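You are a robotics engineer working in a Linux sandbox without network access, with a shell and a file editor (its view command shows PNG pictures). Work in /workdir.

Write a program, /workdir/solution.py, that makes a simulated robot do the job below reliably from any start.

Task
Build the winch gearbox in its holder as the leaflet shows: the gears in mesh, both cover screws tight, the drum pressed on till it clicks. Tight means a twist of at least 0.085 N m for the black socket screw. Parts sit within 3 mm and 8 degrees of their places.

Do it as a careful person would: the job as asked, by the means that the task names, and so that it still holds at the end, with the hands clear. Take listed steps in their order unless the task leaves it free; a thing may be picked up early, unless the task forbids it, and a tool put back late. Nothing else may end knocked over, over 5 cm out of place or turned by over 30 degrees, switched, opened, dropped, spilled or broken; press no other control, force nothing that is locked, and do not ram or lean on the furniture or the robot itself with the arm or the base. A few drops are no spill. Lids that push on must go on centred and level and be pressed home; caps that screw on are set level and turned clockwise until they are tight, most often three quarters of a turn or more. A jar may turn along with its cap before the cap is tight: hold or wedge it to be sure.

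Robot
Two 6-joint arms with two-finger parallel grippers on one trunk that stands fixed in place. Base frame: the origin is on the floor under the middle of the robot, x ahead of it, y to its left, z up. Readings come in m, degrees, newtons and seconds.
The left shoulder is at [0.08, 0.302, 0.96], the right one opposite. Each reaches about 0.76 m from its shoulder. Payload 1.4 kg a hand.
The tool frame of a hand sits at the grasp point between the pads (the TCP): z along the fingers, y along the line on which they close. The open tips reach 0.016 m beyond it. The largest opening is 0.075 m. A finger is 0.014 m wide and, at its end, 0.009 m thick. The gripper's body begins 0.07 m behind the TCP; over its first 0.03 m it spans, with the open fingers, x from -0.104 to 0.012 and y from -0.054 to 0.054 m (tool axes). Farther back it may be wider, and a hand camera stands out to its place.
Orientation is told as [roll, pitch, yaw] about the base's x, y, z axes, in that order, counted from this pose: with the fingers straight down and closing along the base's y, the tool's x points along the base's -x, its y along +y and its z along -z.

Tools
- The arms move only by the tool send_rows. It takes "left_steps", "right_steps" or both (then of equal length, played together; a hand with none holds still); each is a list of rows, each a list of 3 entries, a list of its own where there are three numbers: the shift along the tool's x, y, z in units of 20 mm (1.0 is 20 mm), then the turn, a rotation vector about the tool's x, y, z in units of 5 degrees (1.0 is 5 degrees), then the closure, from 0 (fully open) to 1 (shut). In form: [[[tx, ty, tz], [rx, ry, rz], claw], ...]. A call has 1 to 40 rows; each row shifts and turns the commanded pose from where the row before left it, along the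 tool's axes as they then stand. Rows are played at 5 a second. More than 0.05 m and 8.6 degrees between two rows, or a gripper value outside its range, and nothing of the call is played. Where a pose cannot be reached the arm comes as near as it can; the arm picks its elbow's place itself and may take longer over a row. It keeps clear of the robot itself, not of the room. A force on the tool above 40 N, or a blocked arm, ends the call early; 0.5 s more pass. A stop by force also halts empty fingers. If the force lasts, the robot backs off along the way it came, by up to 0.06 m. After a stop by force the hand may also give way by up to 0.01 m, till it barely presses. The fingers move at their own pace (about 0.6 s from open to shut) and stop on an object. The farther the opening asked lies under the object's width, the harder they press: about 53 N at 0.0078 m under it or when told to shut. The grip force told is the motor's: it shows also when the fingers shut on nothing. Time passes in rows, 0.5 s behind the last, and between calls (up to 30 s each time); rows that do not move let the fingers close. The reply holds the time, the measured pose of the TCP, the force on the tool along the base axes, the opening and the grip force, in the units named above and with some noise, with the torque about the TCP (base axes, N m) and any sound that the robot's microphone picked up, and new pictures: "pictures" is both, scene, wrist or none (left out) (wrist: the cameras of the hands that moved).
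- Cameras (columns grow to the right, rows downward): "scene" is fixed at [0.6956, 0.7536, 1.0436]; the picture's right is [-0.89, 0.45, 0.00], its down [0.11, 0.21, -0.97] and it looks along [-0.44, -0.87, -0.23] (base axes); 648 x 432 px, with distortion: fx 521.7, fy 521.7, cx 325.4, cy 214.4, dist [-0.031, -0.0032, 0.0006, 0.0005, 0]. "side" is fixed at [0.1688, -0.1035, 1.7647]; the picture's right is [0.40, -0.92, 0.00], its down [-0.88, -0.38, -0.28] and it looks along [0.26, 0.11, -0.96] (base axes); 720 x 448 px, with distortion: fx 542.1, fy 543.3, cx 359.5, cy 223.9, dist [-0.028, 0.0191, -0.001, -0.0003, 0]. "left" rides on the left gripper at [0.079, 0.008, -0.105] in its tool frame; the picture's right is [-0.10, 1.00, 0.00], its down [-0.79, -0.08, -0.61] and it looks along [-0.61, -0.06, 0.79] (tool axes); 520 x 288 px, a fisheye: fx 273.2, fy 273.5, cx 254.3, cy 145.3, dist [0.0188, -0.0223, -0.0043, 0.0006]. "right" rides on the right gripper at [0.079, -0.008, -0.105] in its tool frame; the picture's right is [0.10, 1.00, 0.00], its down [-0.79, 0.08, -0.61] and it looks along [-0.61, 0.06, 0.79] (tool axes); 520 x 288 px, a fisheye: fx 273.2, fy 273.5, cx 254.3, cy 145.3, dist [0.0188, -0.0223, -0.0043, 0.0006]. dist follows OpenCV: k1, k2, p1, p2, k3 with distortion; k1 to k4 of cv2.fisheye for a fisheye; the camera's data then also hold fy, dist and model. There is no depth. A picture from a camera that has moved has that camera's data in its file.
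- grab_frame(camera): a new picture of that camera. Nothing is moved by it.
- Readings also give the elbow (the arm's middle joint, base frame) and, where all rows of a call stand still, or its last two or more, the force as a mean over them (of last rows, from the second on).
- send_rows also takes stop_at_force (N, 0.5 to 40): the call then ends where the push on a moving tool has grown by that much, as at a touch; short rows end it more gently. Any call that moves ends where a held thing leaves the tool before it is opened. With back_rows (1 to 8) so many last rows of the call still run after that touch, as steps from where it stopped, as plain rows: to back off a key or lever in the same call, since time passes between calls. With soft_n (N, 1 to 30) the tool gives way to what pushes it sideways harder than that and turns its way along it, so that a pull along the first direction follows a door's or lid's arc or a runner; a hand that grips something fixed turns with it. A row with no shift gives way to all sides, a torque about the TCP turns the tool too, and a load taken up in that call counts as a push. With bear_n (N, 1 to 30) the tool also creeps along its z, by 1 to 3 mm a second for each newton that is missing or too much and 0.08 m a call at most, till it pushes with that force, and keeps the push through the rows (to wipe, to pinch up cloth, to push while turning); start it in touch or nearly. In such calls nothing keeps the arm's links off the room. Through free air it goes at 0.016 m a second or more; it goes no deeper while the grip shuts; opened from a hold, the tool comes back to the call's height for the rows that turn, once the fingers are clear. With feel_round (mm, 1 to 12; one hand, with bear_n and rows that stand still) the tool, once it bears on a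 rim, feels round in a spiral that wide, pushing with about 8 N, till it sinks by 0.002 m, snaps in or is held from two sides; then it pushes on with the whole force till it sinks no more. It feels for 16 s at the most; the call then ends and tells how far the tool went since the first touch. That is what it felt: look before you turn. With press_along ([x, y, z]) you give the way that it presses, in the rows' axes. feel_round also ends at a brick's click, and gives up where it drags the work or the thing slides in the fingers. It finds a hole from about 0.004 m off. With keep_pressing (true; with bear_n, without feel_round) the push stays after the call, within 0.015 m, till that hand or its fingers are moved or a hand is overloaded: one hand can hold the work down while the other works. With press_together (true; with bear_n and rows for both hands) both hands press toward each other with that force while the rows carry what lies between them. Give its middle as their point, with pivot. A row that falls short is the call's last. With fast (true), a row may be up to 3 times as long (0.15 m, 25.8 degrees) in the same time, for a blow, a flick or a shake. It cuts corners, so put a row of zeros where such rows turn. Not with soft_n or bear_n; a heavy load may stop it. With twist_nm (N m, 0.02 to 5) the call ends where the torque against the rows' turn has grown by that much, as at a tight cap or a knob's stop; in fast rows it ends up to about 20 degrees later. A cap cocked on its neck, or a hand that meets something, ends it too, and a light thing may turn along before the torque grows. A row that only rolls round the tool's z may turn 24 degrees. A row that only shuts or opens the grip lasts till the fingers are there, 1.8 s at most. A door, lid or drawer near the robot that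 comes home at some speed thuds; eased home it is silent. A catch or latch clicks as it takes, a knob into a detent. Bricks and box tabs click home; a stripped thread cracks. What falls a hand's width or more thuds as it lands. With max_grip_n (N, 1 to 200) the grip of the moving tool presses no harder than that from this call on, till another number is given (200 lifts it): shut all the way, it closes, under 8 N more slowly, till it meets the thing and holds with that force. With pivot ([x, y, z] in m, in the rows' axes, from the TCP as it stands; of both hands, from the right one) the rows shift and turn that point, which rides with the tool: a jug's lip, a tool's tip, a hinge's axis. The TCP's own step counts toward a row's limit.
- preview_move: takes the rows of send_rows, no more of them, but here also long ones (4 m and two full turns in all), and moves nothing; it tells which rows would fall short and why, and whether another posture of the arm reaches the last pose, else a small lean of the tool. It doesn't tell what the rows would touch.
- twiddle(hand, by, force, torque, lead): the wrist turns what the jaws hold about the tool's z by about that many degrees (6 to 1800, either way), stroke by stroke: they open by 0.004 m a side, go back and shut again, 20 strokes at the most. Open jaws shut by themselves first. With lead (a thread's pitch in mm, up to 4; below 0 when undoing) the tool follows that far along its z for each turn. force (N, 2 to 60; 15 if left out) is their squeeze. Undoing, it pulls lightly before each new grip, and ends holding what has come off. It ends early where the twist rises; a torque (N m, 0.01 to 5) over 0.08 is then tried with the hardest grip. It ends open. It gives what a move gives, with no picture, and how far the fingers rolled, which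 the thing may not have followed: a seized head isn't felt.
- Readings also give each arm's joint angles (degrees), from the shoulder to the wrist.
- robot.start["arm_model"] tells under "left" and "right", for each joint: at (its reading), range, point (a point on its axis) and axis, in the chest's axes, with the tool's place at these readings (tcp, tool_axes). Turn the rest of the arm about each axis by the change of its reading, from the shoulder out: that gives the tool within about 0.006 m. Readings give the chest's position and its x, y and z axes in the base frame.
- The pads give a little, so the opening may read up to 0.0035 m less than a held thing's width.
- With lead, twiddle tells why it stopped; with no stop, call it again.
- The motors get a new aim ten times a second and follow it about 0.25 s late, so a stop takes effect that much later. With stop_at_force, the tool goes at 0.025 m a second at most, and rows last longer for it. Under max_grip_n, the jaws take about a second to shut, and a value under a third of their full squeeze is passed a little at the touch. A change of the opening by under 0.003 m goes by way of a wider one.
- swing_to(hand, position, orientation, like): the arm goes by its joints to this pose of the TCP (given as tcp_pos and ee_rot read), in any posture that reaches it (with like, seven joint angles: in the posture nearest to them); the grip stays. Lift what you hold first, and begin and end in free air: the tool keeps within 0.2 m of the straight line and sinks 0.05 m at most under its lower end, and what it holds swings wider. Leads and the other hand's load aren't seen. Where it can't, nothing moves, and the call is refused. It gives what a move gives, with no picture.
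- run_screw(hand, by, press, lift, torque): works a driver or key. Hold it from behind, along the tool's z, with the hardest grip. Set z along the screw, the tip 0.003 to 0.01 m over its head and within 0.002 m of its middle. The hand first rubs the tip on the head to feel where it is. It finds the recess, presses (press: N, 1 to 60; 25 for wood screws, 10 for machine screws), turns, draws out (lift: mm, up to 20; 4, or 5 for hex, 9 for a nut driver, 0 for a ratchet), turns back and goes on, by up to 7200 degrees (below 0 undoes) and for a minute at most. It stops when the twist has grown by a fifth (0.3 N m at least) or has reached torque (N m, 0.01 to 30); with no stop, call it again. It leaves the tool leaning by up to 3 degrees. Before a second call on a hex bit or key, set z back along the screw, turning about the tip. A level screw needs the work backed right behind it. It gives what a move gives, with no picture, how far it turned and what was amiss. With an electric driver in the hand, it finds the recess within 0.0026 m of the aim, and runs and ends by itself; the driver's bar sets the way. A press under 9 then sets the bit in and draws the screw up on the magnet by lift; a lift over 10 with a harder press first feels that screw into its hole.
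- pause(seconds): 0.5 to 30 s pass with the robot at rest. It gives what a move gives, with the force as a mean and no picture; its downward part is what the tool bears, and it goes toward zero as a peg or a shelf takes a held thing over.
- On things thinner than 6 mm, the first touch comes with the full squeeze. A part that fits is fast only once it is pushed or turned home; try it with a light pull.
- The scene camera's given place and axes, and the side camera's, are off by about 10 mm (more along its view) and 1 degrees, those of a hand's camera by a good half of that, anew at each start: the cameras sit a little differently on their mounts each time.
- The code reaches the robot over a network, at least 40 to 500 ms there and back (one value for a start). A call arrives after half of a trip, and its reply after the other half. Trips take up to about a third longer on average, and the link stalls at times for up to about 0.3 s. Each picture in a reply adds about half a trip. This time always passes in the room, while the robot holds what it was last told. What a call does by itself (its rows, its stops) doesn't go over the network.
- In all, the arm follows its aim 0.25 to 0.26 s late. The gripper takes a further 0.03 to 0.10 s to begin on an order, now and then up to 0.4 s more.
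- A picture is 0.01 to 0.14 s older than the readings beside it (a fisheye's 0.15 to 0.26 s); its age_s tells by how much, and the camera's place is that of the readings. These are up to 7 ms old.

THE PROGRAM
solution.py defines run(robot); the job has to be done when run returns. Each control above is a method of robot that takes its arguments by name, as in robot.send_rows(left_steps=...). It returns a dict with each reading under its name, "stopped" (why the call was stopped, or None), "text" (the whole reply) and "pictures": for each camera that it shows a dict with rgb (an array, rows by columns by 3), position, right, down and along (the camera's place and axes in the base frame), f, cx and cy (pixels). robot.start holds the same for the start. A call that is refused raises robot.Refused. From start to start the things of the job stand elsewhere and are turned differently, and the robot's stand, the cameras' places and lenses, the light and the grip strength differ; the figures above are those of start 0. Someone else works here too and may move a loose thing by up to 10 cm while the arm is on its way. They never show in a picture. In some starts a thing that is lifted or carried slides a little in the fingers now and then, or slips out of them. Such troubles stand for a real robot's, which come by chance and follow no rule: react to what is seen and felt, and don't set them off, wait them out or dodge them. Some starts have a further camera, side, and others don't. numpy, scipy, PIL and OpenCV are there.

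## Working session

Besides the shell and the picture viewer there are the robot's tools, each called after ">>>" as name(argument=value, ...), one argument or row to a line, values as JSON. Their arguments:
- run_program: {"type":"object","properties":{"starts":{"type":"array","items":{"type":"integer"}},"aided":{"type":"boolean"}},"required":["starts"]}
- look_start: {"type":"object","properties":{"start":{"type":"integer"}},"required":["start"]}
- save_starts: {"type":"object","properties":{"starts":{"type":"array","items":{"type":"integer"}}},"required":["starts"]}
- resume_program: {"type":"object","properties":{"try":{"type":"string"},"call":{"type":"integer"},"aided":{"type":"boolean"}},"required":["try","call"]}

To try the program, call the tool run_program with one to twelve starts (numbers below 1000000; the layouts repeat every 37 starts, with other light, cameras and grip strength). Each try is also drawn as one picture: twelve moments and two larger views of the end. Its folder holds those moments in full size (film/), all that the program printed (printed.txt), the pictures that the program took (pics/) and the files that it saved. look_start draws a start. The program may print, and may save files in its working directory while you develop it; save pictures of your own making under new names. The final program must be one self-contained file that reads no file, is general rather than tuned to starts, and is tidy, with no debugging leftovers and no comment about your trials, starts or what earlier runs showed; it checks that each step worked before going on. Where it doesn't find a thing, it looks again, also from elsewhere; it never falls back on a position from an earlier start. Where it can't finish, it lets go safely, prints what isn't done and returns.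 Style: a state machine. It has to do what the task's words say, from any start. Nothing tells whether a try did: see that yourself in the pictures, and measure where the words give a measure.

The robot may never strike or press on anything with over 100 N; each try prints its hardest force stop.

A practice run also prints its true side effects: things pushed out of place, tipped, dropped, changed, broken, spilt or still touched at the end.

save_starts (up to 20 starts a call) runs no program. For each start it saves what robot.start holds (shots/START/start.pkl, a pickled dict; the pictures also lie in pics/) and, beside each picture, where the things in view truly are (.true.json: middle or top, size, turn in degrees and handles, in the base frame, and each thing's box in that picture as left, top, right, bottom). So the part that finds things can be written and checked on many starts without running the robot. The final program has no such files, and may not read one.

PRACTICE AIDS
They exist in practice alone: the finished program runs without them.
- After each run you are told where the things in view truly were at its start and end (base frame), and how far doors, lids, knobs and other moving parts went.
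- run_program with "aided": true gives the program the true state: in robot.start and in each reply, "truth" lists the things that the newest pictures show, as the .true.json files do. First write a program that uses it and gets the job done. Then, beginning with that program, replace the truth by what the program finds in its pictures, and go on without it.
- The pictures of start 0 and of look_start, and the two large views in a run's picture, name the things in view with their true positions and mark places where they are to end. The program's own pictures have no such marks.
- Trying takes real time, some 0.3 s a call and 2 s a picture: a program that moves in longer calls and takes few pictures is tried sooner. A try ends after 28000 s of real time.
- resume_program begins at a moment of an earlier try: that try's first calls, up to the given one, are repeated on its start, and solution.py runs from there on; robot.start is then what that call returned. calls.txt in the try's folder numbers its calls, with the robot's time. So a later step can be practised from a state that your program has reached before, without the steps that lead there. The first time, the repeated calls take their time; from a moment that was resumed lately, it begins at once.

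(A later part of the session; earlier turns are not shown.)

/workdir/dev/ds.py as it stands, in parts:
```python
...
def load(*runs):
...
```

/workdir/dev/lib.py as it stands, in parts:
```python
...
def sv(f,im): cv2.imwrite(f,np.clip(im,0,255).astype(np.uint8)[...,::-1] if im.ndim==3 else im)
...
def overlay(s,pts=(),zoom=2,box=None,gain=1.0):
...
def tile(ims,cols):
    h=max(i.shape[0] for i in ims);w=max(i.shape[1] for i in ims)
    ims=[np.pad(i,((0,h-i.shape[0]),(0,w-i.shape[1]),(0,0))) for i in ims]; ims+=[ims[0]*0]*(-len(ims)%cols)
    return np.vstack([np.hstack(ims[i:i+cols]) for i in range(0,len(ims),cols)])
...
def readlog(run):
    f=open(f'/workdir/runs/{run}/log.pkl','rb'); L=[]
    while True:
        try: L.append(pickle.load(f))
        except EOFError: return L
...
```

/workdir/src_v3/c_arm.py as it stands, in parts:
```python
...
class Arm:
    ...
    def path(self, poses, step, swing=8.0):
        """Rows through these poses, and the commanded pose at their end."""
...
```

```bash
cd /workdir && sed -n 300,540p src/h_job.py; cp -r src src_v3; cat dev/jobdev.py; cat mk.sh ex/e22.py
```

```text
        if thing.kind == 'cover':
            self.see_held(thing.pose.p[2])
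        self.bench.loose.remove(thing)
        return self.carry

    def carry(self):
        """Brings the part over its place."""
        step, self.target = self.plan.step, self.plan.goal
        self.lightly = True
        clear = 0.015 if step is None else step.entry - step.seat + self.hover
        self.travel(within_reach(self.arm, self.target.shifted(UP * clear) @ self.held.inv()))
        self.check_grip()
        if step is None:
            return self.set_down
        shot = self.arm.look()
        self.see_case(shot)
        if step.kind in SHAFTS:
            self.see_foot(shot)
        self.target = Pose(self.bench.case @ at((0, step.place), 0),
                           self.bench.case.R if step.kind == 'cover' else self.target.R)
        self.arm.move(self.holding(self.target, step.entry + 4 * MM), step=2 * MM, learn=0.7)
        return self.thread

    def set_down(self):
        """Stands the part on the mat."""
        thing = self.plan.thing
        self.sink(0)
        if self.height > 8 * MM:
            raise Trouble(f'the {thing.kind} did not get down to the mat')
        thing.pose = Pose(at(self.part.p, TABLE), spin(self.part.yaw * (thing.kind == 'cover')))
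        self.let_go()
        self.bench.loose.append(thing)
        return self.choose

    def thread(self):
        """Finds the hole or the shaft with light touches, each beside those that missed."""
        step, middle = self.plan.step, self.target
        hunt = Hunt(self.arm.pose.yaw)
        for count in range(MOST_TOUCHES):
            self.target = middle.shifted(hunt.best())
            self.hop(max(self.height + 4 * MM, step.entry + 6.5 * MM))
            self.sink(step.seat, step.entry)
            touched = self.part.p
            if step.kind == 'bush' and not self.entered():
                self.twist_in()
            if self.entered():
                return self.press if step.kind == 'drum' else self.seat
            hunt.missed(touched - middle.p)
            if step.kind in SHAFTS and count in (1, 8):
                self.sight_again(middle)
                hunt = Hunt(self.arm.pose.yaw)
        raise Trouble(f'the {step.kind} does not go in')

    def entered(self):
        step = self.plan.step
        return self.height < (step.entry - 4.5 * MM if step.kind in ON_SHAFT else step.seat + 2 * SEATED
                              if step.kind in SHAFTS else step.seat + SEATED)

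    def sight_again(self, middle):
        """Takes the height of a shaft's foot from the bush that it rests on, and the rest from a picture."""
        entry, self.target = self.plan.step.entry, middle
        if self.height > entry - 2 * MM:
            self.held = self.arm.pose.inv() @ Pose(at(self.part.p, TABLE + entry + 0.5 * MM), self.part.R)
        self.hop(entry + self.hover + MM)
        shot = self.arm.look()
        self.see_case(shot)
        self.see_foot(shot)

    def twist_in(self):
        """Presses a bush on the rim of its bore, turning it to and fro."""
        step = self.plan.step
        for depth in (4.5 * MM, 2 * MM):
            if self.height > step.entry - 3.5 * MM:
                self.arm.wiggle(self.part.p, [7, 14, 7, 0, -7, -14, -7, 0], depth)
        if step.seat + SEATED / 2 < self.height < step.entry - 3.5 * MM:
            self.sink(step.seat)

    def seat(self):
        """Lowers the part to its seat. A gear that stands on the teeth of its mate is turned a little."""
        step, first = self.plan.step, self.target
        pitch, away = TEETH.get(step.kind, (0, 0))
        for count in range(1, 7 if pitch else 4):
            if self.height < step.seat + SEATED:
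                break
            self.target = Pose(first.p + self.bench.case.R[:, 1] * away * 0.7 * MM,
                               spin(wrap(count * 0.382, 1) * pitch) @ first.R)
            self.hop(self.height + 5 * MM)
            self.sink(step.seat, step.seat + 9 * MM)
        return self.release

    def press(self):
        """Presses the drum on till it clicks."""
        arm, depth = self.arm, 0.0
        while not arm.clicked and arm.force[2] < MOST_PRESS and depth < 0.03:
            depth += 3 * MM
            arm.shift(-UP * 3 * MM, step=MM, settle=2)
        self.clicked = arm.clicked
        self.rise(np.clip(arm.force[2] * 0.4 * MM, MM, 0.015))
        return self.release

    def release(self):
        step, thing = self.plan.step, self.plan.thing
        seated = self.height < step.seat + SEATED
        thing.pose = self.bench.case @ Pose([0, step.place, step.seat])
        self.let_go()
        self.bench.fitted.append(thing)
        return self.inspect if seated else self.feel

    def feel(self):
        """Presses with the fingertips on a part that may not be home, and so feels how high it stands."""
        step, thing, arm = self.plan.step, self.plan.thing, self.arm
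        top = thing.pose @ at((0, 0), thing.shape.height)
        R = attitude(arm.pose.yaw, min(arm.pose.tilt, 10))
        over = tips_at(top + UP * (step.entry - step.seat + 4 * MM), R)
        self.rise(over.p[2] - arm.pose.p[2])
        arm.claw = 1 - 9 * MM / OPENING if step.kind in ON_SHAFT else 1.0
        arm.move(within_reach(arm, over.shifted(UP * 8 * MM)), over, over, over, step=4 * MM)
        arm.touch(over.p[2] - tips_at(top, R).p[2] + 7 * MM, 7)
        proud = arm.pose.p[2] - tips_at(top, R).p[2]
        self.rise(6 * MM)
        if proud < -3.5 * MM:
            self.bench.fitted.remove(thing)
            raise Trouble(f'the {thing.kind} is not at its place')
        if proud < SEATED:
            return self.fasten
        thing.pose = thing.pose.shifted(UP * proud)
        return self.take_again

    def take_again(self):
        """Grips a part that stands too high where it is, to seat it once more."""
        plan, arm = self.plan, self.arm
        self.troubles += 1
        if self.troubles >= MOST_TROUBLES:
            raise Trouble(f'the {plan.thing.kind} does not go down to its seat')
        arm.set_opening(GRIPS[plan.thing.kind].width + LET_GO)
        self.descend(grasp_of(plan.thing, arm.pose.yaw - plan.thing.pose.yaw, arm.pose.tilt))
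        self.close_on(plan.thing)
        self.bench.fitted.remove(plan.thing)
        self.target = plan.thing.pose
        return self.seat

    def inspect(self):
        """Sees whether the part has stayed where it belongs. In doubt, the fingers have to feel it."""
        thing = self.plan.thing
        self.rise(0.03)
        shot = self.arm.look()
        self.see_case(shot)
        share = self.measure(shot, thing.shape.outline, thing.pose, freedom((1, 1, 0.5), (0.5, 0.5, 1)), 2)[1]
        return self.fasten if max(share, thing.likeness(shot)[0]) > 0.3 else self.feel

    def fasten(self):
        return self.tighten if self.plan.step.kind == 'screw' else self.done

    def tighten(self):
        """Runs the screw down with a light grip on its head, and twists it tight with the full grip."""
        screw, opening = self.plan.thing, GRIPS['screw'].width + LET_GO
        arm, first, last = plan_turning(self.arms, self.bench, screw)
        sweep, middle = min(first - last, 120), (first + last) / 2
        self.use(arm)
        arm.claw = 1 - opening / OPENING
        self.travel(head_grasp(screw, middle).shifted(UP * 0.02))
        self.see_case(arm.look())
        screw.pose = self.bench.case @ Pose([0, self.plan.step.place, self.plan.step.seat])
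        self.descend(head_grasp(screw, middle).shifted(UP * 9 * MM))
        self.descend(head_grasp(screw, middle))
        for turned in np.arange(0, 2.2 * RUN_DOWN, sweep):
            arm.roll(wrap(arm.pose.yaw - middle) - sweep / 2, 20, opening)
            arm.move(head_grasp(screw, middle + sweep / 2), learn=0.4)
            if turned < RUN_DOWN:
                arm.roll(sweep, 12, 0, max_grip_n=15)
                self.check_grip()
                continue
            arm.set_opening(0, max_grip_n=200)
            self.check_grip()
            if 'torque' in (arm.roll(sweep, 2, twist_nm=TIGHT) or ''):
                arm.set_opening(opening)
                return self.check_screw
        raise Trouble('the screw does not get tight')

    def check_screw(self):
        """Sees whether the head of the screw is down on the cover."""
        screw = self.plan.thing
        self.rise(0.025)
        shot = self.arm.look()
        self.see_case(shot)
        screw.pose = self.bench.case @ Pose([0, self.plan.step.place, SCREW_HOME])
        pose, share = self.measure(shot, above(screw.shape, 9 * MM), screw.pose, freedom((1, 1, 0), (0.3, 0.3, 2)))
        if share > 0.4 and pose.p[2] > screw.pose.p[2] + 2 * MM and self.troubles < 2:
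            self.troubles += 1
            return self.tighten
        return self.done

    def done(self):
        self.todo.pop(0)
        self.troubles = 0
        return self.choose

    # ---- states: when something went wrong, and the end ----

    def recover(self):
        if not self.bench.case:
            return self.orient
        if self.held and self.arm.width > GRIPS[self.plan.thing.kind].width - 4.5 * MM:
            return self.carry if self.plan.thing.kind in SHAFTS else self.put_aside
        if self.plan is None:
            for arm in self.arms:
                arm.barred = []
            return self.survey
        if not self.held:
            self.arm.barred.append(self.plan.grasp())
        carried, self.held = self.held and self.part, None
        self.arm.set_opening(self.plan.opening)
        if carried:
            self.plan.thing.pose = Pose(at(carried.p, TABLE))
            if self.plan.step and norm((carried.p - self.plan.goal.p)[:2]) < 6 * MM:
                self.plan.thing.pose = self.bench.case @ Pose([0, self.plan.step.place, self.plan.step.seat])
                self.bench.fitted.append(self.plan.thing)
                return self.feel
        return self.search

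    def put_aside(self):
        """Chooses a place on the mat for the part in the hand, so that it can be gripped anew."""
        plan = self.plan
        plan.thing.pose, plan.step = self.part, None
        plan.goal = next(places_aside(self.arm, self.bench, plan.thing, self.held, self.bench.relief()), None)
        if plan.goal is None:
            raise Trouble(f'there is no free place for the {plan.thing.kind}')
        return self.carry

    def finish(self):
        if self.held:
            self.sink(0)
            self.let_go()
        self.travel(view_of(self.arm, PARK))
        return None


def run(robot):
    Job(robot).run()
# ---- logging wrappers ----
def _truth(kind, p):
    c = [t for t in REC.truth or [] if all(w in t['name'] for w in kind.split())]
    t = min(c, key=lambda t: norm(np.array(t['centre']) - p)) if c else None
    return t and (t['centre'], t['tilt'], t['yaw'])
def _sounds(r): return ' | '.join(l for l in r['text'].split('\n') if not any(k in l for k in ('left_', 'right_', 'chest', 't: ', 'joints allow', 'stopped in')))
def _state(name):
    f = getattr(Job, name)
    def g(self):
        L('==', name, self.todo[0].kind if self.todo else '')
        try: nxt = f(self)
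        except Trouble as e: L('!! TROUBLE', e); raise
        if name == 'choose' and self.plan and self.todo:
            p = self.plan; L('   plan', p.thing.kind, mm(p.thing.pose.p), p.arm.hand, p.angles, mm(p.opening), 'goal', mm(p.goal.p), round((p.goal @ p.held().inv()).yaw), 'step' if p.step else 'ASIDE', p.merit)
        if name in ('survey', 'search'):
            b = self.bench; L('   case', mm(b.case.p), b.case.yaw, 'block', b.block and mm(b.block.p), *[f'{t.kind}{"~" * int(t.lying)} {np.round(t.pose.p * 1e3).astype(int)}' for t in b.loose])
        return nxt
    g.__name__ = name; setattr(Job, name, g)
STATES = 'orient survey search choose approach grip carry set_down thread seat feel inspect take_again tighten check_screw press recover put_aside finish'.split()
_measure = Job.measure
def _m(self, shot, outline, pose, cov, search=2.0):
    out, share = _measure(self, shot, outline, pose, cov, search); who = sys._getframe(1).f_code.co_name
    L('     ', who, mm(out.p), 'd', dm(out.minus(pose)), f'share {share:.2f}', '' if shot.located else 'UNLOCATED', _truth(self.plan.thing.kind, out.p) or '' if who != 'see_case' else '')
    if who != 'see_case':
        big = np.ptp(outline(UP)[0], axis=0).max() > .06; zoomed(shot, [(outline, out)], who, 165 if big else 70)
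    return out, share
Job.measure = _m
_send = Arm.send
def _s(self, rows, aim=None, **k):
    if REC.t > CAP[0]: L('## CAP'); raise ValueError('cap')
    r = _send(self, rows, aim, **k); who = [sys._getframe(i).f_code.co_name for i in (1, 2, 3)]
    p = (self.pose @ JOB.held).p if JOB.held else self.pose.p
    near = JOB.held and JOB.plan.step and JOB.bench.case.inv() @ p - [0, JOB.plan.step.place, 0]
    L('        ', who[2] if who[1] == 'sink' else '', who[1], who[0], len(rows), ('rel', mm(near)) if JOB.held and JOB.plan.step and norm(near[:2]) < .02 else mm(p), 'F', self.force.round(0), 'w', mm(self.width), 'STOP' * bool(r), ('T', self.value('wrist_torque')[2], round(self.pose.yaw)) if who[0] == 'roll' else '', _sounds(self.reply)[:300])
    return r
Arm.send = _s
JOB = None; SKIP = (); _skips = [0]
def dev_main(robot):
    global JOB
    for n in STATES:
        if hasattr(Job, n): _state(n)
    JOB = Job(robot)
    JOB.todo = [s for k, s in enumerate(LEAFLET)]
    if SKIP:
        f = Job.survey
        def survey(self):
            n = f(self); self.todo = [s for k, s in enumerate(LEAFLET) if k not in SKIP]; Job.survey = f; return n
        Job.survey = survey
    JOB.run()
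def skip_failures():
    _recover = Job.recover
    def recover(self):
        nxt = _recover(self)
        if not self.held and (nxt == self.survey or self.troubles > 2):
            L('## SKIP STEP'); self.arm.set_opening(.05); self.plan = None; self.troubles = 0; self.todo.pop(0); _skips[0] += 1
            return self.choose if _skips[0] < 4 else self.finish
        return nxt
    Job.recover = recover
    _search = Job.search
    def search(self):
        nxt = _search(self)
        if nxt == self.survey: self.plan = None; raise Trouble('not found by search')
        return nxt
    Job.search = search
CAP = [1700]
_fs = foot_shift
def foot_shift(shot, shaft, rim, screens):
    d = _fs(shot, shaft, rim, screens); L('      foot_shift', mm(spin(shot.tool.yaw).T @ d), 'foot', mm(shaft.p + d), 'rim', mm(rim.p), _truth('shaft', shaft.p), _truth('bush', rim.p))
    zoomed(shot, [(above(SHAPES['short shaft'], 0), shaft.shifted(d))], 'foot', 70)
    return d
_lk = Thing.likeness
def _lk1(self, shot):
    o = _lk(self, shot)
    if sys._getframe(1).f_code.co_name in ('inspect', 'see_thing'): L('      likeness', o[0])
    return o
Thing.likeness = _lk1
#!/bin/bash
# mk.sh exp.py : dev build
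cd /workdir; cat src/*.py dev/harness.py $1 > solution.py; python3 -m py_compile solution.py && echo built
skip_failures()
```

```bash
cd /workdir && cat dev/harness.py dev/ds.py dev/replay.py; cat lg.sh; du -sh runs v; ls runs | tail -12
```

```text
# ---- dev only ----
import pickle, sys, io, time, traceback
np.set_printoptions(precision=4, suppress=True, linewidth=200)
_G = globals()
class Rec:
    def __init__(s, robot):
        s.r = robot; s.log = [('start', {}, robot.start)]; s.Refused = robot.Refused; s.start = robot.start
        s.base = 0; s.f = open('log.pkl', 'wb'); pickle.dump(s.log[0], s.f); s.n = 0; s.t = 0; s.truth = {}
    def __getattr__(s, n):
        def f(**k):
            try:
                o = getattr(s.r, n)(**k)
            finally:
                s.n += 1
            pickle.dump((n, k, o), s.f); s.f.flush(); s.t = o.get('t', s.t)
            if o.get('truth'): s.truth = o['truth']
            if o.get('stopped') and 'changed by' not in o['stopped']: L('   STOP', o['stopped'][:120])
            return o
        return f
_logf = open('log.txt', 'w'); REC = None
def L(*a):
    print(f'{REC.base+REC.n:4d} {REC.t:6.1f}', *[f'{v:.2f}' if isinstance(v, (float, np.floating)) else v for v in a], file=_logf, flush=True)
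def mm(v): return np.round(np.asarray(v) * 1e3, 1)
def dm(v): return np.round(np.asarray(v) * ([57.3] * 3 + [1e3] * 3), 1)
class _P(pickle.Pickler):
    def persistent_id(s, o):
        if o is REC: return 'robot'
        if isinstance(o, type) and _G.get(o.__name__) is o: return 'c:' + o.__name__
        if callable(o) and _G.get(getattr(o, '__name__', '')) is o: return 'c:' + o.__name__
        for k, v in SHAPES.items():
            if o is v: return 's:' + k
    def reducer_override(s, o):
        if not isinstance(o, type) and _G.get(type(o).__name__) is type(o) and not isinstance(o, BaseException):
            return object.__new__, (type(o),), o.__dict__
        return NotImplemented
class _U(pickle.Unpickler):
    def persistent_load(s, k):
        return REC if k == 'robot' else _G[k[2:]] if k[0] == 'c' else SHAPES[k[2:]]
def checkpoint(state, note=''):
    n = REC.base + REC.n
    with open(f'state_{n}.pkl', 'wb') as f: _P(f).dump(state)
    L('== checkpoint', note)
def restore(run, n):
    REC.base = n
    return _U(open(f'/workdir/runs/{run}/state_{n}.pkl', 'rb')).load()
_npic = [0]
def show(s, pts=(), name='', zoom=2, box=None):
    im = np.clip((s.rgb / 255) ** 0.75 * 255, 0, 255)
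    x0, y0, x1, y1 = [int(v) for v in (box if box is not None else (0, 0, 520, 288))]
    im = cv2.warpAffine(im, np.array([[zoom, 0, -x0 * zoom], [0, zoom, -y0 * zoom]], float), (int((x1 - x0) * zoom), int((y1 - y0) * zoom)), flags=cv2.INTER_CUBIC)
    im = np.ascontiguousarray(np.clip(im, 0, 255).astype(np.uint8))
    for P, col in zip(pts, [(255, 255, 0), (255, 0, 255), (0, 255, 255)] * 9):
        for q in (s.project(P).reshape(-1, 2) - [x0, y0]) * zoom: cv2.circle(im, (int(round(q[0])), int(round(q[1]))), 1 if zoom > 2.5 else 0, col, -1)
    cv2.putText(im, f'{REC.base+REC.n} {name}', (2, 12), 0, .45, (255, 255, 255))
    cv2.imwrite(f'my_{REC.base+REC.n:04d}_{_npic[0]}.png', im[..., ::-1]); _npic[0] += 1
def drawn(s, outline, pose): return pose @ outline(pose.inv() @ s.pose.p)[0]
def zoomed(s, items, name='', half=55):
    pts = [drawn(s, o, p) for o, p in items]; c = s.project(pts[0].mean(0))
    show(s, pts, name, 165 / half, (c[0] - half, c[1] - half, c[0] + half, c[1] + half))
def run(robot):
    global REC
    REC = Rec(robot)
    try:
        dev_main(REC)
    except Exception:
        L(traceback.format_exc()); print(traceback.format_exc()[-600:])
from lib import *
NAMES={'bush':'bush','short shaft':'short steel','long shaft':'long steel','spacer':'spacer','orange gear':'orange','pinion':'pinion','blue gear':'blue','cover':'gearbox cover','screw':'socket screw','drum':'drum','case':'gearbox case'}
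def load(*runs):
    out=[]
    for run in runs:
        D=pickle.load(open(f'/workdir/v/ds_{run}.pkl','rb')); S=[]
        for d in D['shots']:
            s=Shot.__new__(Shot); s.__dict__=dict(d); s.rgb=d['rgb'].astype(np.float32); s.hidden=np.unpackbits(d['hidden']).reshape(288,520)>0; s.mat_colour=np.array([62.,104,92]); s.run=run
            for k in ('pose','tool','thing','held','case'): setattr(s,k,d[k] and Pose(*d[k]))
            s.step=d['step'] and Step(*d['step']); S.append(s)
        c0=[np.array(t['centre'])-s.case.p for s in S for t in s.truth or [] if 'gearbox case' in t['name'] and s.case]
        shift=at(np.mean(c0[:12],0),0)
        for s in S: s.shift=shift
        out+=S
    return out
def true_of(s,kind,near):
    c=[t for t in s.truth or [] if NAMES[kind] in t['name']]
    if not c: return None
    t=min(c,key=lambda t:norm(np.array(t['centre'])-s.shift-near))
    return np.array(t['centre'])-s.shift-UP*(SHAPES[kind].height/2), t['tilt']
def mm(v): return np.round(np.asarray(v)*1e3,1)
import sys,os,pickle,numpy as np
run=sys.argv[1]; d=f'/workdir/runs/{run}'
f=open(d+'/log.pkl','rb'); LOG=[]
while True:
    try: LOG.append(pickle.load(f))
    except EOFError: break
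os.makedirs('/tmp/rp_'+run,exist_ok=True); os.chdir('/tmp/rp_'+run)
G={'__name__':'sol'}; exec(compile(open(d+'/solution.py').read(),'sol','exec'),G)
class R:
    class Refused(Exception): pass
    start=LOG[0][2]; i=0
    def __getattr__(s,n):
        def f(**k):
            s.i+=1; assert LOG[s.i][0]==n,(s.i,n); return LOG[s.i][2]
        return f
G['previews']=lambda r:None
r=R(); out=[]; look=G['Arm'].look; P=lambda p: p and (p.p.copy(),p.R.copy())
def lk(self,picture=None):
    s=look(self,picture); J=G['JOB']; who=[sys._getframe(i).f_code.co_name for i in (1,2,3)]
    if picture is None:
        pl=J.plan
        out.append(dict(n=r.i,who=who,hand=self.hand,rgb=s.rgb.astype(np.uint8),focal=s.focal,centre=s.centre,dist=s.dist,pose=P(s.pose),tool=P(s.tool),hidden=np.packbits(s.hidden),located=s.located,width=self.width,
            truth=LOG[r.i][2].get('truth'),kind=pl and pl.thing.kind,thing=pl and P(pl.thing.pose),held=P(J.held),case=P(J.bench.case),step=pl and pl.step and tuple(pl.step),level=sys._getframe(1).f_locals.get('level')))
    return s
G['Arm'].look=lk; G['show']=lambda *a,**k:None
G['run'](r); pickle.dump(dict(shots=out,truth0=LOG[0][2].get('truth')),open(f'/workdir/v/ds_{run}.pkl','wb')); print(run,len(out),r.i,len(LOG))
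#!/bin/bash
# lg.sh RUN from to : compact log
awk -v a=$2 -v b=$3 '$1>=a && $1<=b' /workdir/runs/$1/log.txt | sed -E 's/ +/ /g; s/\[ /[/g; s/\(.rel., array\(//; s/\)\)//; s/\.([] ,])/\1/g' | cut -d' ' -f2,4- | cut -c1-${W:-170}
613M	runs
378M	v
027_start2
027_start29
028_start2
028_start29
029_start2
029_start29
030_start2
030_start29
031_start2
031_start7
032_start1
032_start7
```

```bash
cd /workdir && cat dev/mock.py; cat dev/t_plan.py
```

```text
"""logic dry run: python3 dev/mock.py LAYOUT SEED [exp files]; no vision"""
exec(open('/workdir/dev/truthbench.py').read())
import os, time
os.makedirs('/tmp/mock', exist_ok=True); os.chdir('/tmp/mock')
LAY, rng = int(sys.argv[1]), np.random.default_rng(int(sys.argv[2]))
for f in ['dev/harness.py', 'dev/jobdev.py'] + sys.argv[3:]: exec(compile(open('/workdir/' + f).read(), f, 'exec'))
from scipy.spatial.transform import Rotation
TRUE, _ = full_bench(LAY); ERR = float(os.environ.get('ERR', .7)); SLIP = float(os.environ.get('SLIP', 0))
class Mock:
    class Refused(Exception): pass
    def __init__(s):
        s.start = pickle.load(open(f'/workdir/shots/{LAY}/start.pkl', 'rb')); s.t = 0
        s.pose = {h: Arm(s, h).reading() for h in HANDS}; s.w = {h: .075 for h in HANDS}; s.held = None; s.fit = []
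    def reply(s, stopped=None, text=''):
        o = {'t': s.t, 'stopped': stopped, 'text': text, 'pictures': {h: s.start['pictures'][h] for h in HANDS}}
        for h in HANDS:
            o.update({h + '_tcp_pos': s.pose[h].p.tolist(), h + '_ee_rot': Rotation.from_matrix(s.pose[h].R @ FINGERS_DOWN).as_euler('xyz', degrees=True).tolist(), h + '_gripper_width': s.w[h], h + '_wrist_force': [0, 0, 0], h + '_wrist_torque': [0, 0, 0], h + '_gripper_force': 0})
        return o
    def floor(s, th, p, was):
        l = TRUE.case.inv() @ p
        for st in LEAFLET:
            off = norm(l[:2] - [0, st.place])
            if st.kind == th.kind and off < .006:
                if was > TABLE + st.entry - .001 and off > .001: return TABLE + st.entry
                if st.kind in TEETH and was > TABLE + st.seat + .008 and s.teeth: return TABLE + st.seat + .009
                return TABLE + st.seat
        return TABLE
    def send_rows(s, left_steps=None, right_steps=None, **k):
        h, rows = ('left', left_steps) if left_steps else ('right', right_steps); assert 0 < len(rows) <= 40; s.t += 1.1; s.teeth = rng.random() < .5
        for t, r, c in rows:
            t, r = np.array(t) * .02, np.array(r) * 5; assert norm(t) <= .0501 and (norm(r) <= 8.6 or (norm(r[:2]) + norm(t) < 1e-6 and norm(r) <= 24)) and 0 <= c <= 1, (t, r, c); s.t += .2
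            old = s.pose[h]; new = old @ Pose(t, turn(np.radians(r))); s.pose[h] = new; w = OPENING * (1 - c)
            if s.held and s.held[0] == h:
                _, th, rel = s.held
                if w > s.w[h] + .002 or (norm(t) > .01 and rng.random() < SLIP):
                    p = (old @ rel).p; s.teeth = rng.random() < .2; z = s.floor(th, p, p[2]); th.pose = Pose(at(p, z), spin(th.pose.yaw)); s.held = None
                    if c == 1: s.w[h] = 0; return s.reply('the held thing left the tool')
                else:
                    th.pose = new @ rel; z = s.floor(th, th.pose.p, (old @ rel).p[2])
                    if th.pose.p[2] < z - 1e-5:
                        s.pose[h] = new.shifted(UP * (z - th.pose.p[2])); th.pose = s.pose[h] @ rel
                        if 'stop_at_force' in k: return s.reply('the force on the tool changed by as much as was asked')
                    continue
            tip = new @ np.array([0, 0, .0125])
            near = [th for th in TRUE.loose if norm((th.middle - tip)[:2]) < .012 and th.pose.p[2] - .002 < tip[2] < th.pose.p[2] + th.shape.height]
            if near and w < s.w[h] - .001 and c == 1:
                th = min(near, key=lambda th: abs(tip[2] - th.pose.p[2] - GRIPS[th.kind].height)); s.w[h] = GRIPS[th.kind].width - .0015
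                s.held = h, th, between_pads(th.kind, new.inv() @ th.pose); continue
            s.w[h] = w
            if w < .0095 and 'stop_at_force' in k:
                low = (new @ HEEL)[2]; tops = [th.pose.p[2] + th.shape.height for th in TRUE.loose if norm((th.middle - tip)[:2]) < .012 and (w < .005 or 'shaft' not in th.kind)]
                if tops and low < max(tops): s.pose[h] = new.shifted(UP * (max(tops) - low)); return s.reply('the force on the tool changed by as much as was asked')
        if 'twist_nm' in k and rng.random() < .5: return s.reply('the torque grew')
        return s.reply(None, 'heard: click' if s.held and s.held[1].kind == 'drum' and rng.random() < .2 else '')
    def grab_frame(s, camera): return s.reply()
    def preview_move(s, **k): return s.reply()
    def pause(s, seconds): return s.reply()
    def twiddle(s, hand, **k): s.w[hand] = .018; return s.reply(None, 'twist')
Correction.true = lambda s, p: p; Correction.read = lambda s, p, rounds=4: p
def _look(self, picture=None):
    sh = Shot(self.robot.start['pictures'][self.hand], self.pose @ self.nominal); sh.tool = self.pose; sh.located = True; return sh
Arm.look = _look; foot_shift = lambda *a: np.zeros(3); zoomed = lambda *a, **k: None
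align = lambda shot, outline, pose, cov, search=0: (pose, .7)
def _see(self, shot, thing, doubt):
    c = [t for t in TRUE.loose if t.kind == thing.kind and norm(t.pose.p - thing.pose.p) < .01]
    if not c: raise Trouble('not where it was')
    thing.pose = c[0].pose.shifted(at(rng.normal(0, ERR * MM, 2), 0))
Job.see_thing = _see; Job.is_screw = lambda *a: False
def _loose(self): return [Thing(t.kind, Pose(t.pose.p, t.pose.R)) for t in TRUE.loose if not covers(TRUE.case, CASE_HALF, t.pose.p)]
def orient(self):
    for a in self.arms: a.mount = a.nominal
    self.use(self.arms[0]); self.bench = copy.copy(TRUE); self.bench.fitted = []; return self.survey
def survey(self): self.bench.loose = _loose(self); return self.choose
def _again(self, shots, lost): self.loose = _loose(self); return True
Job.orient = orient; Job.survey = survey; Bench.find_again = _again
t0 = time.time(); run(Mock()); print('sim', round(REC.t), 'calls', REC.n, 'real', round(time.time() - t0), 'left', len(JOB.todo))
exec(open('/workdir/dev/truthbench.py').read())
import time
for s in map(int,sys.argv[1:]):
    B,T=full_bench(s); A=fake_arms(s); t0=time.time(); o=''
    for step in LEAFLET:
        for _ in range(2):
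            th=B.of_kind(step.kind); p=best(plan_fitting(A,B,t,step) for t in th) or best(plan_staging(A,B,t,step) for t in th)
            if not p: o+=f' NONE({step.kind} {np.round(th[0].pose.p[:2],2)})'; B.loose.remove(th[0]); B.fitted.append(Thing(step.kind,B.case@Pose([0,step.place,step.seat]))); break
            if p.step:
                o+=f' {step.kind[:2]}{p.arm.hand[0].upper()}{p.angles[1]}'+'n'*int(p.opening-GRIPS[step.kind].width<.01); B.loose.remove(p.thing); B.fitted.append(Thing(step.kind,p.goal)); break
            o+=f' [{p.arm.hand[0].upper()}{p.angles}]'; p.thing.pose=p.goal
    print(s,np.round(B.case.p[:2],2),f'{time.time()-t0:.0f}s',o,flush=True)
```

```bash
cd /workdir && grep -n "== " runs/032_start7/log.txt | tail -32 | awk '{print $1,$2,$4,$5,$6}' | tr '\n' ';'; echo; grep -n "heard" runs/032_start*/log.txt | cut -c1-220 | head; ls -la runs/032_start7 | head -12; cat dev/lib.py | head -60
```

```text
530: 381 == approach screw;535: 384 == grip screw;541: 388 == carry screw;545: 391 == thread screw;550: 395 == seat screw;552: 396 == inspect screw;557: 398 == tighten screw;601: 440 == check_screw screw;605: 442 == choose drum;607: 442 == approach drum;611: 444 == grip drum;617: 448 == carry drum;621: 451 == thread drum;625: 454 == press drum;640: 467 == feel drum;645: 471 == take_again drum;649: 474 == seat drum;660: 484 == feel drum;665: 488 == take_again drum;669: 491 == seat drum;680: 501 == feel drum;685: 505 == take_again drum;689: 508 == seat drum;700: 518 == feel drum;705: 522 == take_again drum;709: 525 == seat drum;720: 535 == feel drum;725: 539 == take_again drum;729: 542 == seat drum;740: 552 == feel drum;745: 556 == take_again drum;747: 556 == finish drum;
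runs/032_start1/log.txt:519: 378  890.6          thread sink touch 8 ('rel', array([-1.7,  1.4, 51.2])) F [-4.  4. -0.] w 28.20 STOP  heard: snap
runs/032_start7/log.txt:623: 453 1115.6          thread sink touch 20 ('rel', array([ 0.4,  0.5, 52.3])) F [-0. -1.  2.] w 27.90 STOP  heard: snap
total 7164
drwxr-xr-x  2 agent agent    4096 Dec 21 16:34 .
drwxr-xr-x 51 agent agent    4096 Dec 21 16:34 ..
-rw-r--r--  1 agent agent   12368 Jan  1  1970 calls.txt
-rw-r--r--  1 agent agent 1739437 Jan  1  1970 film.png
-rw-r--r--  1 agent agent   65503 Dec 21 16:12 log.txt
-rw-r--r--  1 agent agent  118490 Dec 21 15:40 my_0037_0.png
-rw-r--r--  1 agent agent  117589 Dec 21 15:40 my_0039_1.png
-rw-r--r--  1 agent agent  129045 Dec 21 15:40 my_0049_2.png
-rw-r--r--  1 agent agent  118907 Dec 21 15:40 my_0052_3.png
-rw-r--r--  1 agent agent  117183 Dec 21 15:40 my_0054_4.png
-rw-r--r--  1 agent agent  127134 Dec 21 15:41 my_0071_5.png
import glob,pickle,sys
_src=''.join(open(f).read() for f in sorted(glob.glob('/workdir/src/*.py')))
exec(compile(_src,'src','exec'))
np.set_printoptions(precision=4,suppress=True,linewidth=200)
def sv(f,im): cv2.imwrite(f,np.clip(im,0,255).astype(np.uint8)[...,::-1] if im.ndim==3 else im)
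class Fake: pass
def replay(*fs):
    """shots of experiment logs"""
    arms=None; out=[]
    for f in fs:
        L=pickle.load(open(f,'rb'))
        if arms is None:
            r=Fake(); r.start=L[0][2]; arms={h:Arm(r,h) for h in HANDS}
            for h in HANDS:
                pics=[];w=.075
                for n,k,o in L:
                    w=o.get(h+'_gripper_width',w)
                    if h in o.get('pictures',{}) and w>.074: pics.append(o['pictures'][h])
                arms[h].mount=camera_on_tool(pics[:4],arms[h].nominal,.0751)
        for i,(n,k,o) in enumerate(L):
            for h in HANDS:
                if h+'_tcp_pos' in o: arms[h].reply=o
                if h in o.get('pictures',{}):
                    a=arms[h]; pr=a.correction.true(camera_pose(o['pictures'][h])@a.nominal.inv())
                    s=a.look(o['pictures'][h]); s.hand=h; s.err=s.tool.minus(pr); s.name=f'{f[5:8]}:{i}'; out.append(s)
    return arms,out
def overlay(s,pts=(),zoom=2,box=None,gain=1.0):
    im=np.clip((s.rgb/255)**(0.75)*255*gain,0,255)
    if box is None: box=(0,0,520,288)
    x0,y0,x1,y1=[int(v) for v in box]
    im=cv2.warpAffine(im,np.array([[zoom,0,-x0*zoom],[0,zoom,-y0*zoom]],float),(int((x1-x0)*zoom),int((y1-y0)*zoom)),flags=cv2.INTER_CUBIC)
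    im=np.ascontiguousarray(np.clip(im,0,255).astype(np.uint8))
    for P,col in pts:
        P=np.asarray(P); uv=s.project(P) if P.shape[-1]==3 else P
        for q in (uv.reshape(-1,2)-[x0,y0])*zoom: cv2.circle(im,(int(round(q[0])),int(round(q[1]))),1,col,-1)
    return im
def tile(ims,cols):
    h=max(i.shape[0] for i in ims);w=max(i.shape[1] for i in ims)
    ims=[np.pad(i,((0,h-i.shape[0]),(0,w-i.shape[1]),(0,0))) for i in ims]; ims+=[ims[0]*0]*(-len(ims)%cols)
    return np.vstack([np.hstack(ims[i:i+cols]) for i in range(0,len(ims),cols)])
def load_shots(f):
    out=[]
    for d in pickle.load(open(f,'rb')):
        s=Shot.__new__(Shot); s.__dict__=d; out.append(s)
    return out
def ortho(s,c,half,z,res=0.2e-3,gain=1.):
    """picture laid on the level z, x up, y left"""
    xs=c[0]+np.arange(half[0],-half[0],-res); ys=c[1]+np.arange(half[1],-half[1],-res)
    P=np.stack(np.broadcast_arrays(xs[:,None],ys[None],z),-1)
    return np.clip((np.clip(sample(s.rgb,s.project(P)),0,255)/255)**.75*255*gain,0,255).astype(np.uint8)
def readlog(run):
    f=open(f'/workdir/runs/{run}/log.pkl','rb'); L=[]
    while True:
        try: L.append(pickle.load(f))
        except EOFError: return L
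def text(o): return ' | '.join(l for l in o['text'].split('\n') if not any(k in l for k in ('left_','right_','chest')))
```

```bash
cd /workdir && W=150 ./lg.sh 032_start7 396 404; echo ...; W=150 ./lg.sh 032_start7 428 458; python3 - <<'E'
import sys; sys.path.insert(0,'/workdir/dev')
from lib import *
import os
for r in ('032_start1','031_start2','030_start2'):
    if os.path.exists(f'runs/{r}/log.pkl'):
        L=readlog(r)
        for n,k,o in L:
            if 'heard' in o['text']: print(r,[k for k in o.keys() if 'left' not in k and 'right' not in k], [l for l in o['text'].split('\n') if 'heard' in l], o.get('heard'))
E
```

```text
396 let_go set_opening 2 [-0.2, -0.2, 41.2] F [0 1 1] w 17.30 
396 == inspect screw
397 rise shift 8 [280.1 -118.8 837.8] F [0 0 -3] w 17.30 
398 see_case [280.6 -60.4 740 ] d [0 0 0 0.5 -0 0 ] share 0.55 
398 inspect [280.4 -118.5 782 ] d [0.1 -0.8 -0 0.4 -0.1 -0 ] share 0.77 ([0.28, -0.108, 0.789], 0, 72.0)
398 likeness 0.65
398 == tighten screw
399 travel move 14 [280.1 -118.8 826.7] F [1 1 0] w 17.30 
400 see_case [280.6 -60.2 740 ] d [0 0 -0.1 0.1 0.1 0 ] share 0.52 
401 descend move 4 [281.1 -118.9 815.9] F [-1 -0 2] w 17.30 
402 descend move 3 [281 -118.6 806.9] F [-1 -1 1] w 17.30 
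403 tighten roll 6 [282.9 -118.2 806 ] F [-3 -2 1] w 17.30 ('T', -0.04, 39) 
404 tighten move 1 [281.6 -117.2 806.3] F [-2 -2 0] w 17.30 
...
428 tighten move 1 [280.2 -119.4 806 ] F [1 1 1] w 16.60 
429 tighten roll 12 [280.8 -116.7 807.5] F [2 2 0] w 8.90 ('T', 0.01, -80) 
430 tighten roll 8 [281.1 -118.5 806.3] F [0 -1 -0] w 16.90 ('T', 0.01, 39) 
431 tighten move 1 [281.2 -118.3 805.9] F [-0 -0 0] w 16.90 
432 tighten roll 12 [280.5 -116.9 807.5] F [2 2 -0] w 8.70 ('T', 0.02, -80) 
433 tighten roll 8 [282.1 -118 807.2] F [1 1 0] w 17.00 ('T', -0.02, 39) 
434 tighten move 1 [281.2 -118.2 807.7] F [-3 -1 1] w 17.00 
435 tighten roll 12 [280.8 -117.3 807.4] F [3 2 -0] w 8.40 ('T', 0.07, -80) 
436 tighten roll 8 [280.9 -118.3 808.3] F [1 1 1] w 17.20 ('T', -0.04, 39) 
437 tighten move 1 [279.7 -118.7 806.5] F [1 0 1] w 17.20 
438 tighten set_opening 2 [279.3 -118.2 806.4] F [0 0 1] w 7.70 
439 STOP stopped in row 11 (right hand): the torque grew by the amount asked; the commanded pose is now the measured one
439 tighten roll 60 [279.3 -118.3 806.4] F [-1 0 -0] w 7.90 STOP ('T', -0.01, 22) 
440 tighten set_opening 2 [279.3 -118.2 806.4] F [-1 -0 0] w 17.40 
440 == check_screw screw
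441 rise shift 7 [278.7 -117.8 831 ] F [1 -0 -1] w 17.40 
442 see_case [280.2 -60.1 740 ] d [-0 0 0 -0.5 0.1 -0 ] share 0.52 
442 check_screw [280.2 -118 777.4] d [-0 -0 0 0.1 0.1 -0.6] share 0.69 ([0.28, -0.108, 0.786], 0, -127.0)
442 == choose drum
442 plan drum [269.2 -294.7 740 ] right (24, 0, 0) 44.00 goal [280.1 -82.1 788 ] 48 step 10.28
442 == approach drum
443 travel move 16 [269.1 -294.1 788.3] F [-1 -0 2] w 44.40 
444 see_thing [269.7 -295.2 740 ] d [0 0 0 0 -0.3 -0 ] share 0.68 ([0.269, -0.285, 0.751], 0, -145.0)
444 likeness 0.97
444 == grip drum
445 descend move 6 [270.9 -293 771 ] F [-2 -0 1] w 44.40 
446 see_thing [269.7 -295.3 740 ] d [0 0 0 -0 -0.2 0 ] share 0.64 ([0.269, -0.285, 0.751], 0, -145.0)
446 likeness 0.98
447 descend move 3 [270.5 -295.6 764 ] F [-1 0 2] w 44.40 
448 close_on set_opening 2 [271 -296.3 764.1] F [-1 0 0] w 27.90 
448 == carry drum
449 travel move 12 [1.8, -3.1, 93.3] F [-2 -1 0] w 27.90 
450 see_case [280.2 -60 740 ] d [0 -0 0 0.1 0.1 -0 ] share 0.42 
451 carry move 12 [-0.7, 0.5, 69.6] F [0 -0 1] w 27.90 
451 == thread drum
452 hop move 3 [-1.2, -0.2, 70.7] F [-2 -2 -2] w 27.90 
453 thread sink touch 20 [0.4, 0.5, 52.3] F [-0 -1 2] w 27.90 STOP heard: snap
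454 thread sink touch 7 [0.3, 0.4, 52.2] F [0 1 3] w 27.90 STOP 
454 == press drum
455 press shift 6 [0.2, 0 , 51.4] F [-1 -0 9] w 27.90 
456 press shift 6 [-0.3, -0 , 51 ] F [2 1 15] w 27.90 
457 press shift 6 [-0.3, -0.9, 50.5] F [0 1 19] w 27.90 
458 press shift 6 [-2.4, -2.3, 48.9] F [2 2 27] w 27.90 
032_start1 ['stopped', 'text', 't', 'chest position', 'chest axes', 'heard', 'truth', 'pictures'] ['heard: snap'] snap
```

```bash
cd /workdir && for r in 031_start7 031_start2 032_start1 032_start7; do echo $r; grep -E "roll|STOP stopped" runs/$r/log.txt | grep -vE "roll (6|7|8) " | sed -E 's/ +/ /g; s/\[ /[/g' | awk '{ $2=""; print }' | sed -E 's/stopped in row/row/; s/\(.*hand\): the torque grew.*//; s/F \[[^]]*\]//; s/tighten roll//; s/\[[^]]*\]//' | tr '\n' ';' | cut -c1-2600; echo; done
```

```text
031_start7
179  STOP row 8 (right hand): the arm was blocked (arm near the robot's body); the commanded pose is now the measured o;181  STOP row 5 (right hand): the arm was blocked (arm near the robot's body); the commanded pose is now the measured o;255  back roll 3   w 17.20 stops so far: 2;258   10   w 8.80 stops so far: 2;264   10   w 8.30 stops so far: 2;270   10   w 9.00 stops so far: 2;276   10   w 8.60 stops so far: 2;282   10   w 9.10 stops so far: 2;288   10   w 8.60 stops so far: 2;294   10   w 8.00 stops so far: 2;300   10   w 9.10 stops so far: 2;306   10   w 9.10 stops so far: 2;312   10   w 9.30 stops so far: 2;318   10   w 9.00 stops so far: 2;324  STOP row 8 ;324   10   w 7.70 STOP stops so far: 2;327  back roll 4   w 16.50 stops so far: 2;330  STOP row 13 ;330   27   w 7.30 STOP stops so far: 2;333  back roll 1   w 17.50 stops so far: 2;336  STOP row 20 ;336   27   w 7.50 STOP stops so far: 2;339  back roll 2   w 17.60 stops so far: 2;342  STOP row 24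 ;342   27   w 7.40 STOP stops so far: 2;577  STOP row 2 (right hand): it sank and bears again, or is held from two sides; the commanded pose is now the measure;586  back roll 3   w 17.20 stops so far: 2;589   10   w 8.40 stops so far: 2;595   10   w 3.50 stops so far: 2;601   10   w 0.30 stops so far: 2;607   10   w 0.20 stops so far: 2;613   10   w 0.00 stops so far: 2;619   10   w 0.20 stops so far: 2;625   10   w 0.00 stops so far: 2;631   10   w 0.10 stops so far: 2;637   10   w 0.00 stops so far: 2;643   10   w 0.00 stops so far: 2;649   10   w 0.00 stops so far: 2;655   10   w 0.00 stops so far: 2;661   10   w 0.00 stops so far: 2;667   10   w 0.10 stops so far: 2;673   10   w 0.00 stops so far: 2;679   10   w 0.10 stops so far: 2;685   27   w 0.20 stops so far: 2;688  back roll 3   w 16.90 stops so far: 2;691   27   w 0.00 stops so far: 2;694  back roll 3   w 16.90 stops so far: 2;697   27   w 0.30 stops so far: 2;700  back roll 3   w 17.10 stops so far: 2;703   27   w 0.00 stops so far: 2;

031_start2
263  STOP row 5 (right hand): the held thing left the tool; the commanded pose is now the measured one;292  back roll 3   w 17.10;295  STOP row 10 ;295   10   w 8.80 STOP;301   27   w 8.20;304  back roll 2   w 17.20;307   27   w 8.70;310  back roll 2   w 16.80;313   27   w 8.40;337  back roll 3   w 16.90;340   10   w 8.90;346   10   w 9.30;352   10   w 9.50;358   10   w 8.80;364   10   w 8.90;370   10   w 8.60;376   10   w 9.20;382   10   w 9.10;388   10   w 9.10;394   10   w 9.10;400   10   w 8.50;406  STOP row 5 ;406   10   w 8.90 STOP;409  back roll 3   w 17.00;412  STOP row 15 ;412   27   w 8.20 STOP;415  back roll 1   w 17.30;418   27   w 8.30;421  back roll 2   w 17.20;424   27   w 8.20;427  back roll 2   w 17.10;430   27   w 8.20;

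032_start1
299   5   w 17.90 ('T', -0.02, -37);301   11   w 8.40 ('T', 0.08, -137);304   11   w 9.00 ('T', 0.13, -136);307   11   w 9.10 ('T', 0.06, -136);310   11   w 8.60 ('T', 0.06, -137);313   11   w 8.80 ('T', 0.02, -137);316   11   w 8.40 ('T', 0.01, -136);319   11   w 8.70 ('T', 0.04, -136);322   11   w 9.00 ('T', 0.02, -137);325   11   w 8.70 ('T', 0.04, -136);328   11   w 8.90 ('T', 0.04, -136);331   11   w 9.20 ('T', 0.04, -136);334   11   w 8.10 ('T', 0.06, -137);337   11   w 9.40 ('T', 0.06, -136);341  STOP row 18 ;341   50   w 8.10 STOP ('T', 0.0, -69);

032_start7
290   5   w 17.30 ('T', -0.05, -35);292   12   w 8.80 ('T', 0.02, -143);295   12   w 8.80 ('T', 0.06, -144);298   12   w 9.10 ('T', 0.06, -143);301   12   w 9.00 ('T', 0.06, -143);304   12   w 9.00 ('T', 0.1, -143);307   12   w 8.50 ('T', 0.05, -143);310   12   w 8.90 ('T', 0.07, -143);313   12   w 9.10 ('T', 0.06, -143);316   12   w 9.00 ('T', 0.04, -143);319   12   w 8.00 ('T', 0.06, -143);322   12   w 8.30 ('T', 0.02, -143);325   12   w 9.30 ('T', 0.04, -143);329  STOP row 14 ;329   55   w 7.60 STOP ('T', -0.01, -58);405   12   w 8.90 ('T', 0.04, -80);408   12   w 8.90 ('T', 0.04, -80);411   12   w 8.50 ('T', 0.07, -80);414   12   w 8.70 ('T', 0.05, -80);417   12   w 8.70 ('T', 0.11, -80);420   12   w 8.40 ('T', 0.07, -80);423   12   w 8.80 ('T', 0.08, -80);426   12   w 8.50 ('T', 0.04, -80);429   12   w 8.90 ('T', 0.01, -80);432   12   w 8.70 ('T', 0.02, -80);435   12   w 8.40 ('T', 0.07, -80);439  STOP row 11 ;439   60   w 7.90 STOP ('T', -0.01, 22);461  STOP row 5 (right hand): the force on the tool passed its limit at 41 N (the readings are from after the stop); th;
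```

```bash
cd /workdir && cat > /tmp/v1.py <<'E'
import sys; sys.path.insert(0,'/workdir/dev')
from ds import *
S=load('031_start2','032_start1') if False else None
import glob; print(glob.glob('/workdir/v/ds_*'))
E
python3 /tmp/v1.py; cat dev/truthbench.py; cat > /tmp/v1.py <<'E'
import sys; sys.path.insert(0,'/workdir/dev')
from ds import *
import glob
for f in sorted(glob.glob('/workdir/v/ds_*')):
    r=f.split('ds_')[1][:-4]
    try: S=load(r)
    except Exception as e: print(r,e); continue
    print(r,[(s.n,s.kind) for s in S if 'search' in s.who])
E
python3 /tmp/v1.py
```

```text
['/workdir/v/ds_028_start29.pkl', '/workdir/v/ds_030_start2.pkl', '/workdir/v/ds_030_start29.pkl', '/workdir/v/ds_031_start2.pkl', '/workdir/v/ds_032_start1.pkl', '/workdir/v/ds_028_start2.pkl', '/workdir/v/ds_027_start2.pkl']
exec(open('/workdir/dev/survey.py').read())
WANT=[s.kind for s in LEAFLET]
def truth_bench(s):
    T=layout(s); B=Bench(); B.mat[:]=True
    for t in T:
        n=t['name']; c=np.array(t['centre']); k=KINDS.get(n)
        if 'case' in n: B.case=Pose(at(c,TABLE),spin(t['yaw']+90))
        elif 'parts block' in n: B.block=Pose(at(c,TABLE),spin(t['yaw']+90))
        elif 'gearbox cover' in n: B.rest=Pose(at(c,TABLE),spin(t['yaw']+90)); B.loose.append(Thing('cover',B.rest.shifted(UP*REST_TOP)))
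        elif k: B.loose.append(Thing(k,Pose(at(c,TABLE+HOLE_FLOOR if 'shaft' in k else .756 if c[2]>.76 else TABLE))))
        elif 'feeder' in n and 'size' in t:
            m=(abs((CELLS-at(c,0))@spin(t['yaw']))[...,:2]<np.array(t['size'][:2])/2+.015).all(-1); B.ground[m]=80
    return B,T
def fake_arms(s):
    r=Fake(); r.start=pickle.load(open(f'/workdir/shots/{s}/start.pkl','rb')); A=[Arm(r,h) for h in HANDS]
    for a in A: a.mount=a.nominal
    return A
def full_bench(s):
    B,T=truth_bench(s)
    if B.case is None:
        p=pickle.load(open(f'/workdir/shots/{s}/start.pkl','rb'))['pictures']['scene']; r,g,b=p['rgb'].astype(float).transpose(2,0,1)
        m=grown(grown((b>1.45*g)&(r>1.1*g)&(b>1.15*r),-1),1); _,_,st,c=cv2.connectedComponentsWithStats(np.uint8(m)); best_=None
        for k in np.argsort(-st[1:,4])+1:
            d=np.array(p['along'])+np.array(p['right'])*(c[k][0]-p['cx'])/p['f']+np.array(p['down'])*(c[k][1]-p['cy'])/p['f']; q=p['position']+d*(.762-p['position'][2])/d[2]
            if .25<q[0]<.52 and abs(q[1])<.16: break
        B.case=Pose(at(q,TABLE))
    sh=sorted(B.of_kind('short shaft'),key=lambda t:norm(t.pose.p-B.of_kind('long shaft')[0].pose.p)); u=unit(sh[1].pose.p-B.of_kind('long shaft')[0].pose.p)
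    B.block=Pose(at(sh[1].pose.p-u*.085,TABLE),spin(np.degrees(np.arctan2(-u[0],u[1]))))
    d=CELLS-B.case.p; B.mat=(d[...,0]>-.11)&(d[...,0]<.25)&(abs(d[...,1])<.25)
    return B,T
027_start2 [(118, 'bush'), (120, 'bush'), (122, 'bush')]
028_start2 [(253, 'spacer'), (255, 'spacer'), (257, 'spacer'), (263, 'orange gear'), (265, 'orange gear'), (267, 'orange gear'), (376, 'pinion'), (378, 'pinion'), (380, 'pinion'), (425, 'blue gear'), (427, 'blue gear'), (429, 'blue gear'), (435, 'pinion'), (437, 'pinion'), (439, 'pinion'), (444, 'pinion'), (446, 'pinion'), (448, 'pinion')]
028_start29 [(301, 'spacer'), (303, 'spacer'), (305, 'spacer'), (395, 'cover'), (397, 'cover'), (399, 'cover')]
030_start2 [(55, 'bush'), (57, 'bush'), (59, 'bush'), (63, 'bush'), (65, 'bush'), (67, 'bush')]
030_start29 []
031_start2 [(136, 'short shaft'), (138, 'short shaft'), (140, 'short shaft'), (176, 'long shaft'), (178, 'long shaft'), (180, 'long shaft')]
032_start1 [(349, 'screw'), (351, 'screw'), (353, 'screw')]
```

```bash
cd /workdir && cat > /tmp/v1.py <<'E'
import sys; sys.path.insert(0,'/workdir/dev')
from ds import *
S=[s for s in load('031_start2','032_start1') if 'search' in s.who]
PAL=np.array([(0,120,100),(200,170,120),(230,190,120),(150,220,255),(255,255,255),(140,140,140),(0,0,0),(180,130,0),(255,120,0),(255,0,0),(0,0,255),(170,0,200)],np.uint8)
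ims=[]
for s in S[0:1]+S[4:5]+S[6:7]:
    l=PAL[s.labels]; l[s.hidden]=(60,0,60)
    ims+=[overlay(s,[],1.5),cv2.resize(l,None,fx=1.5,fy=1.5,interpolation=0)]
sv('/workdir/v/a.png',tile(ims,2))
E
python3 /tmp/v1.py
```

```text
(no output)
```

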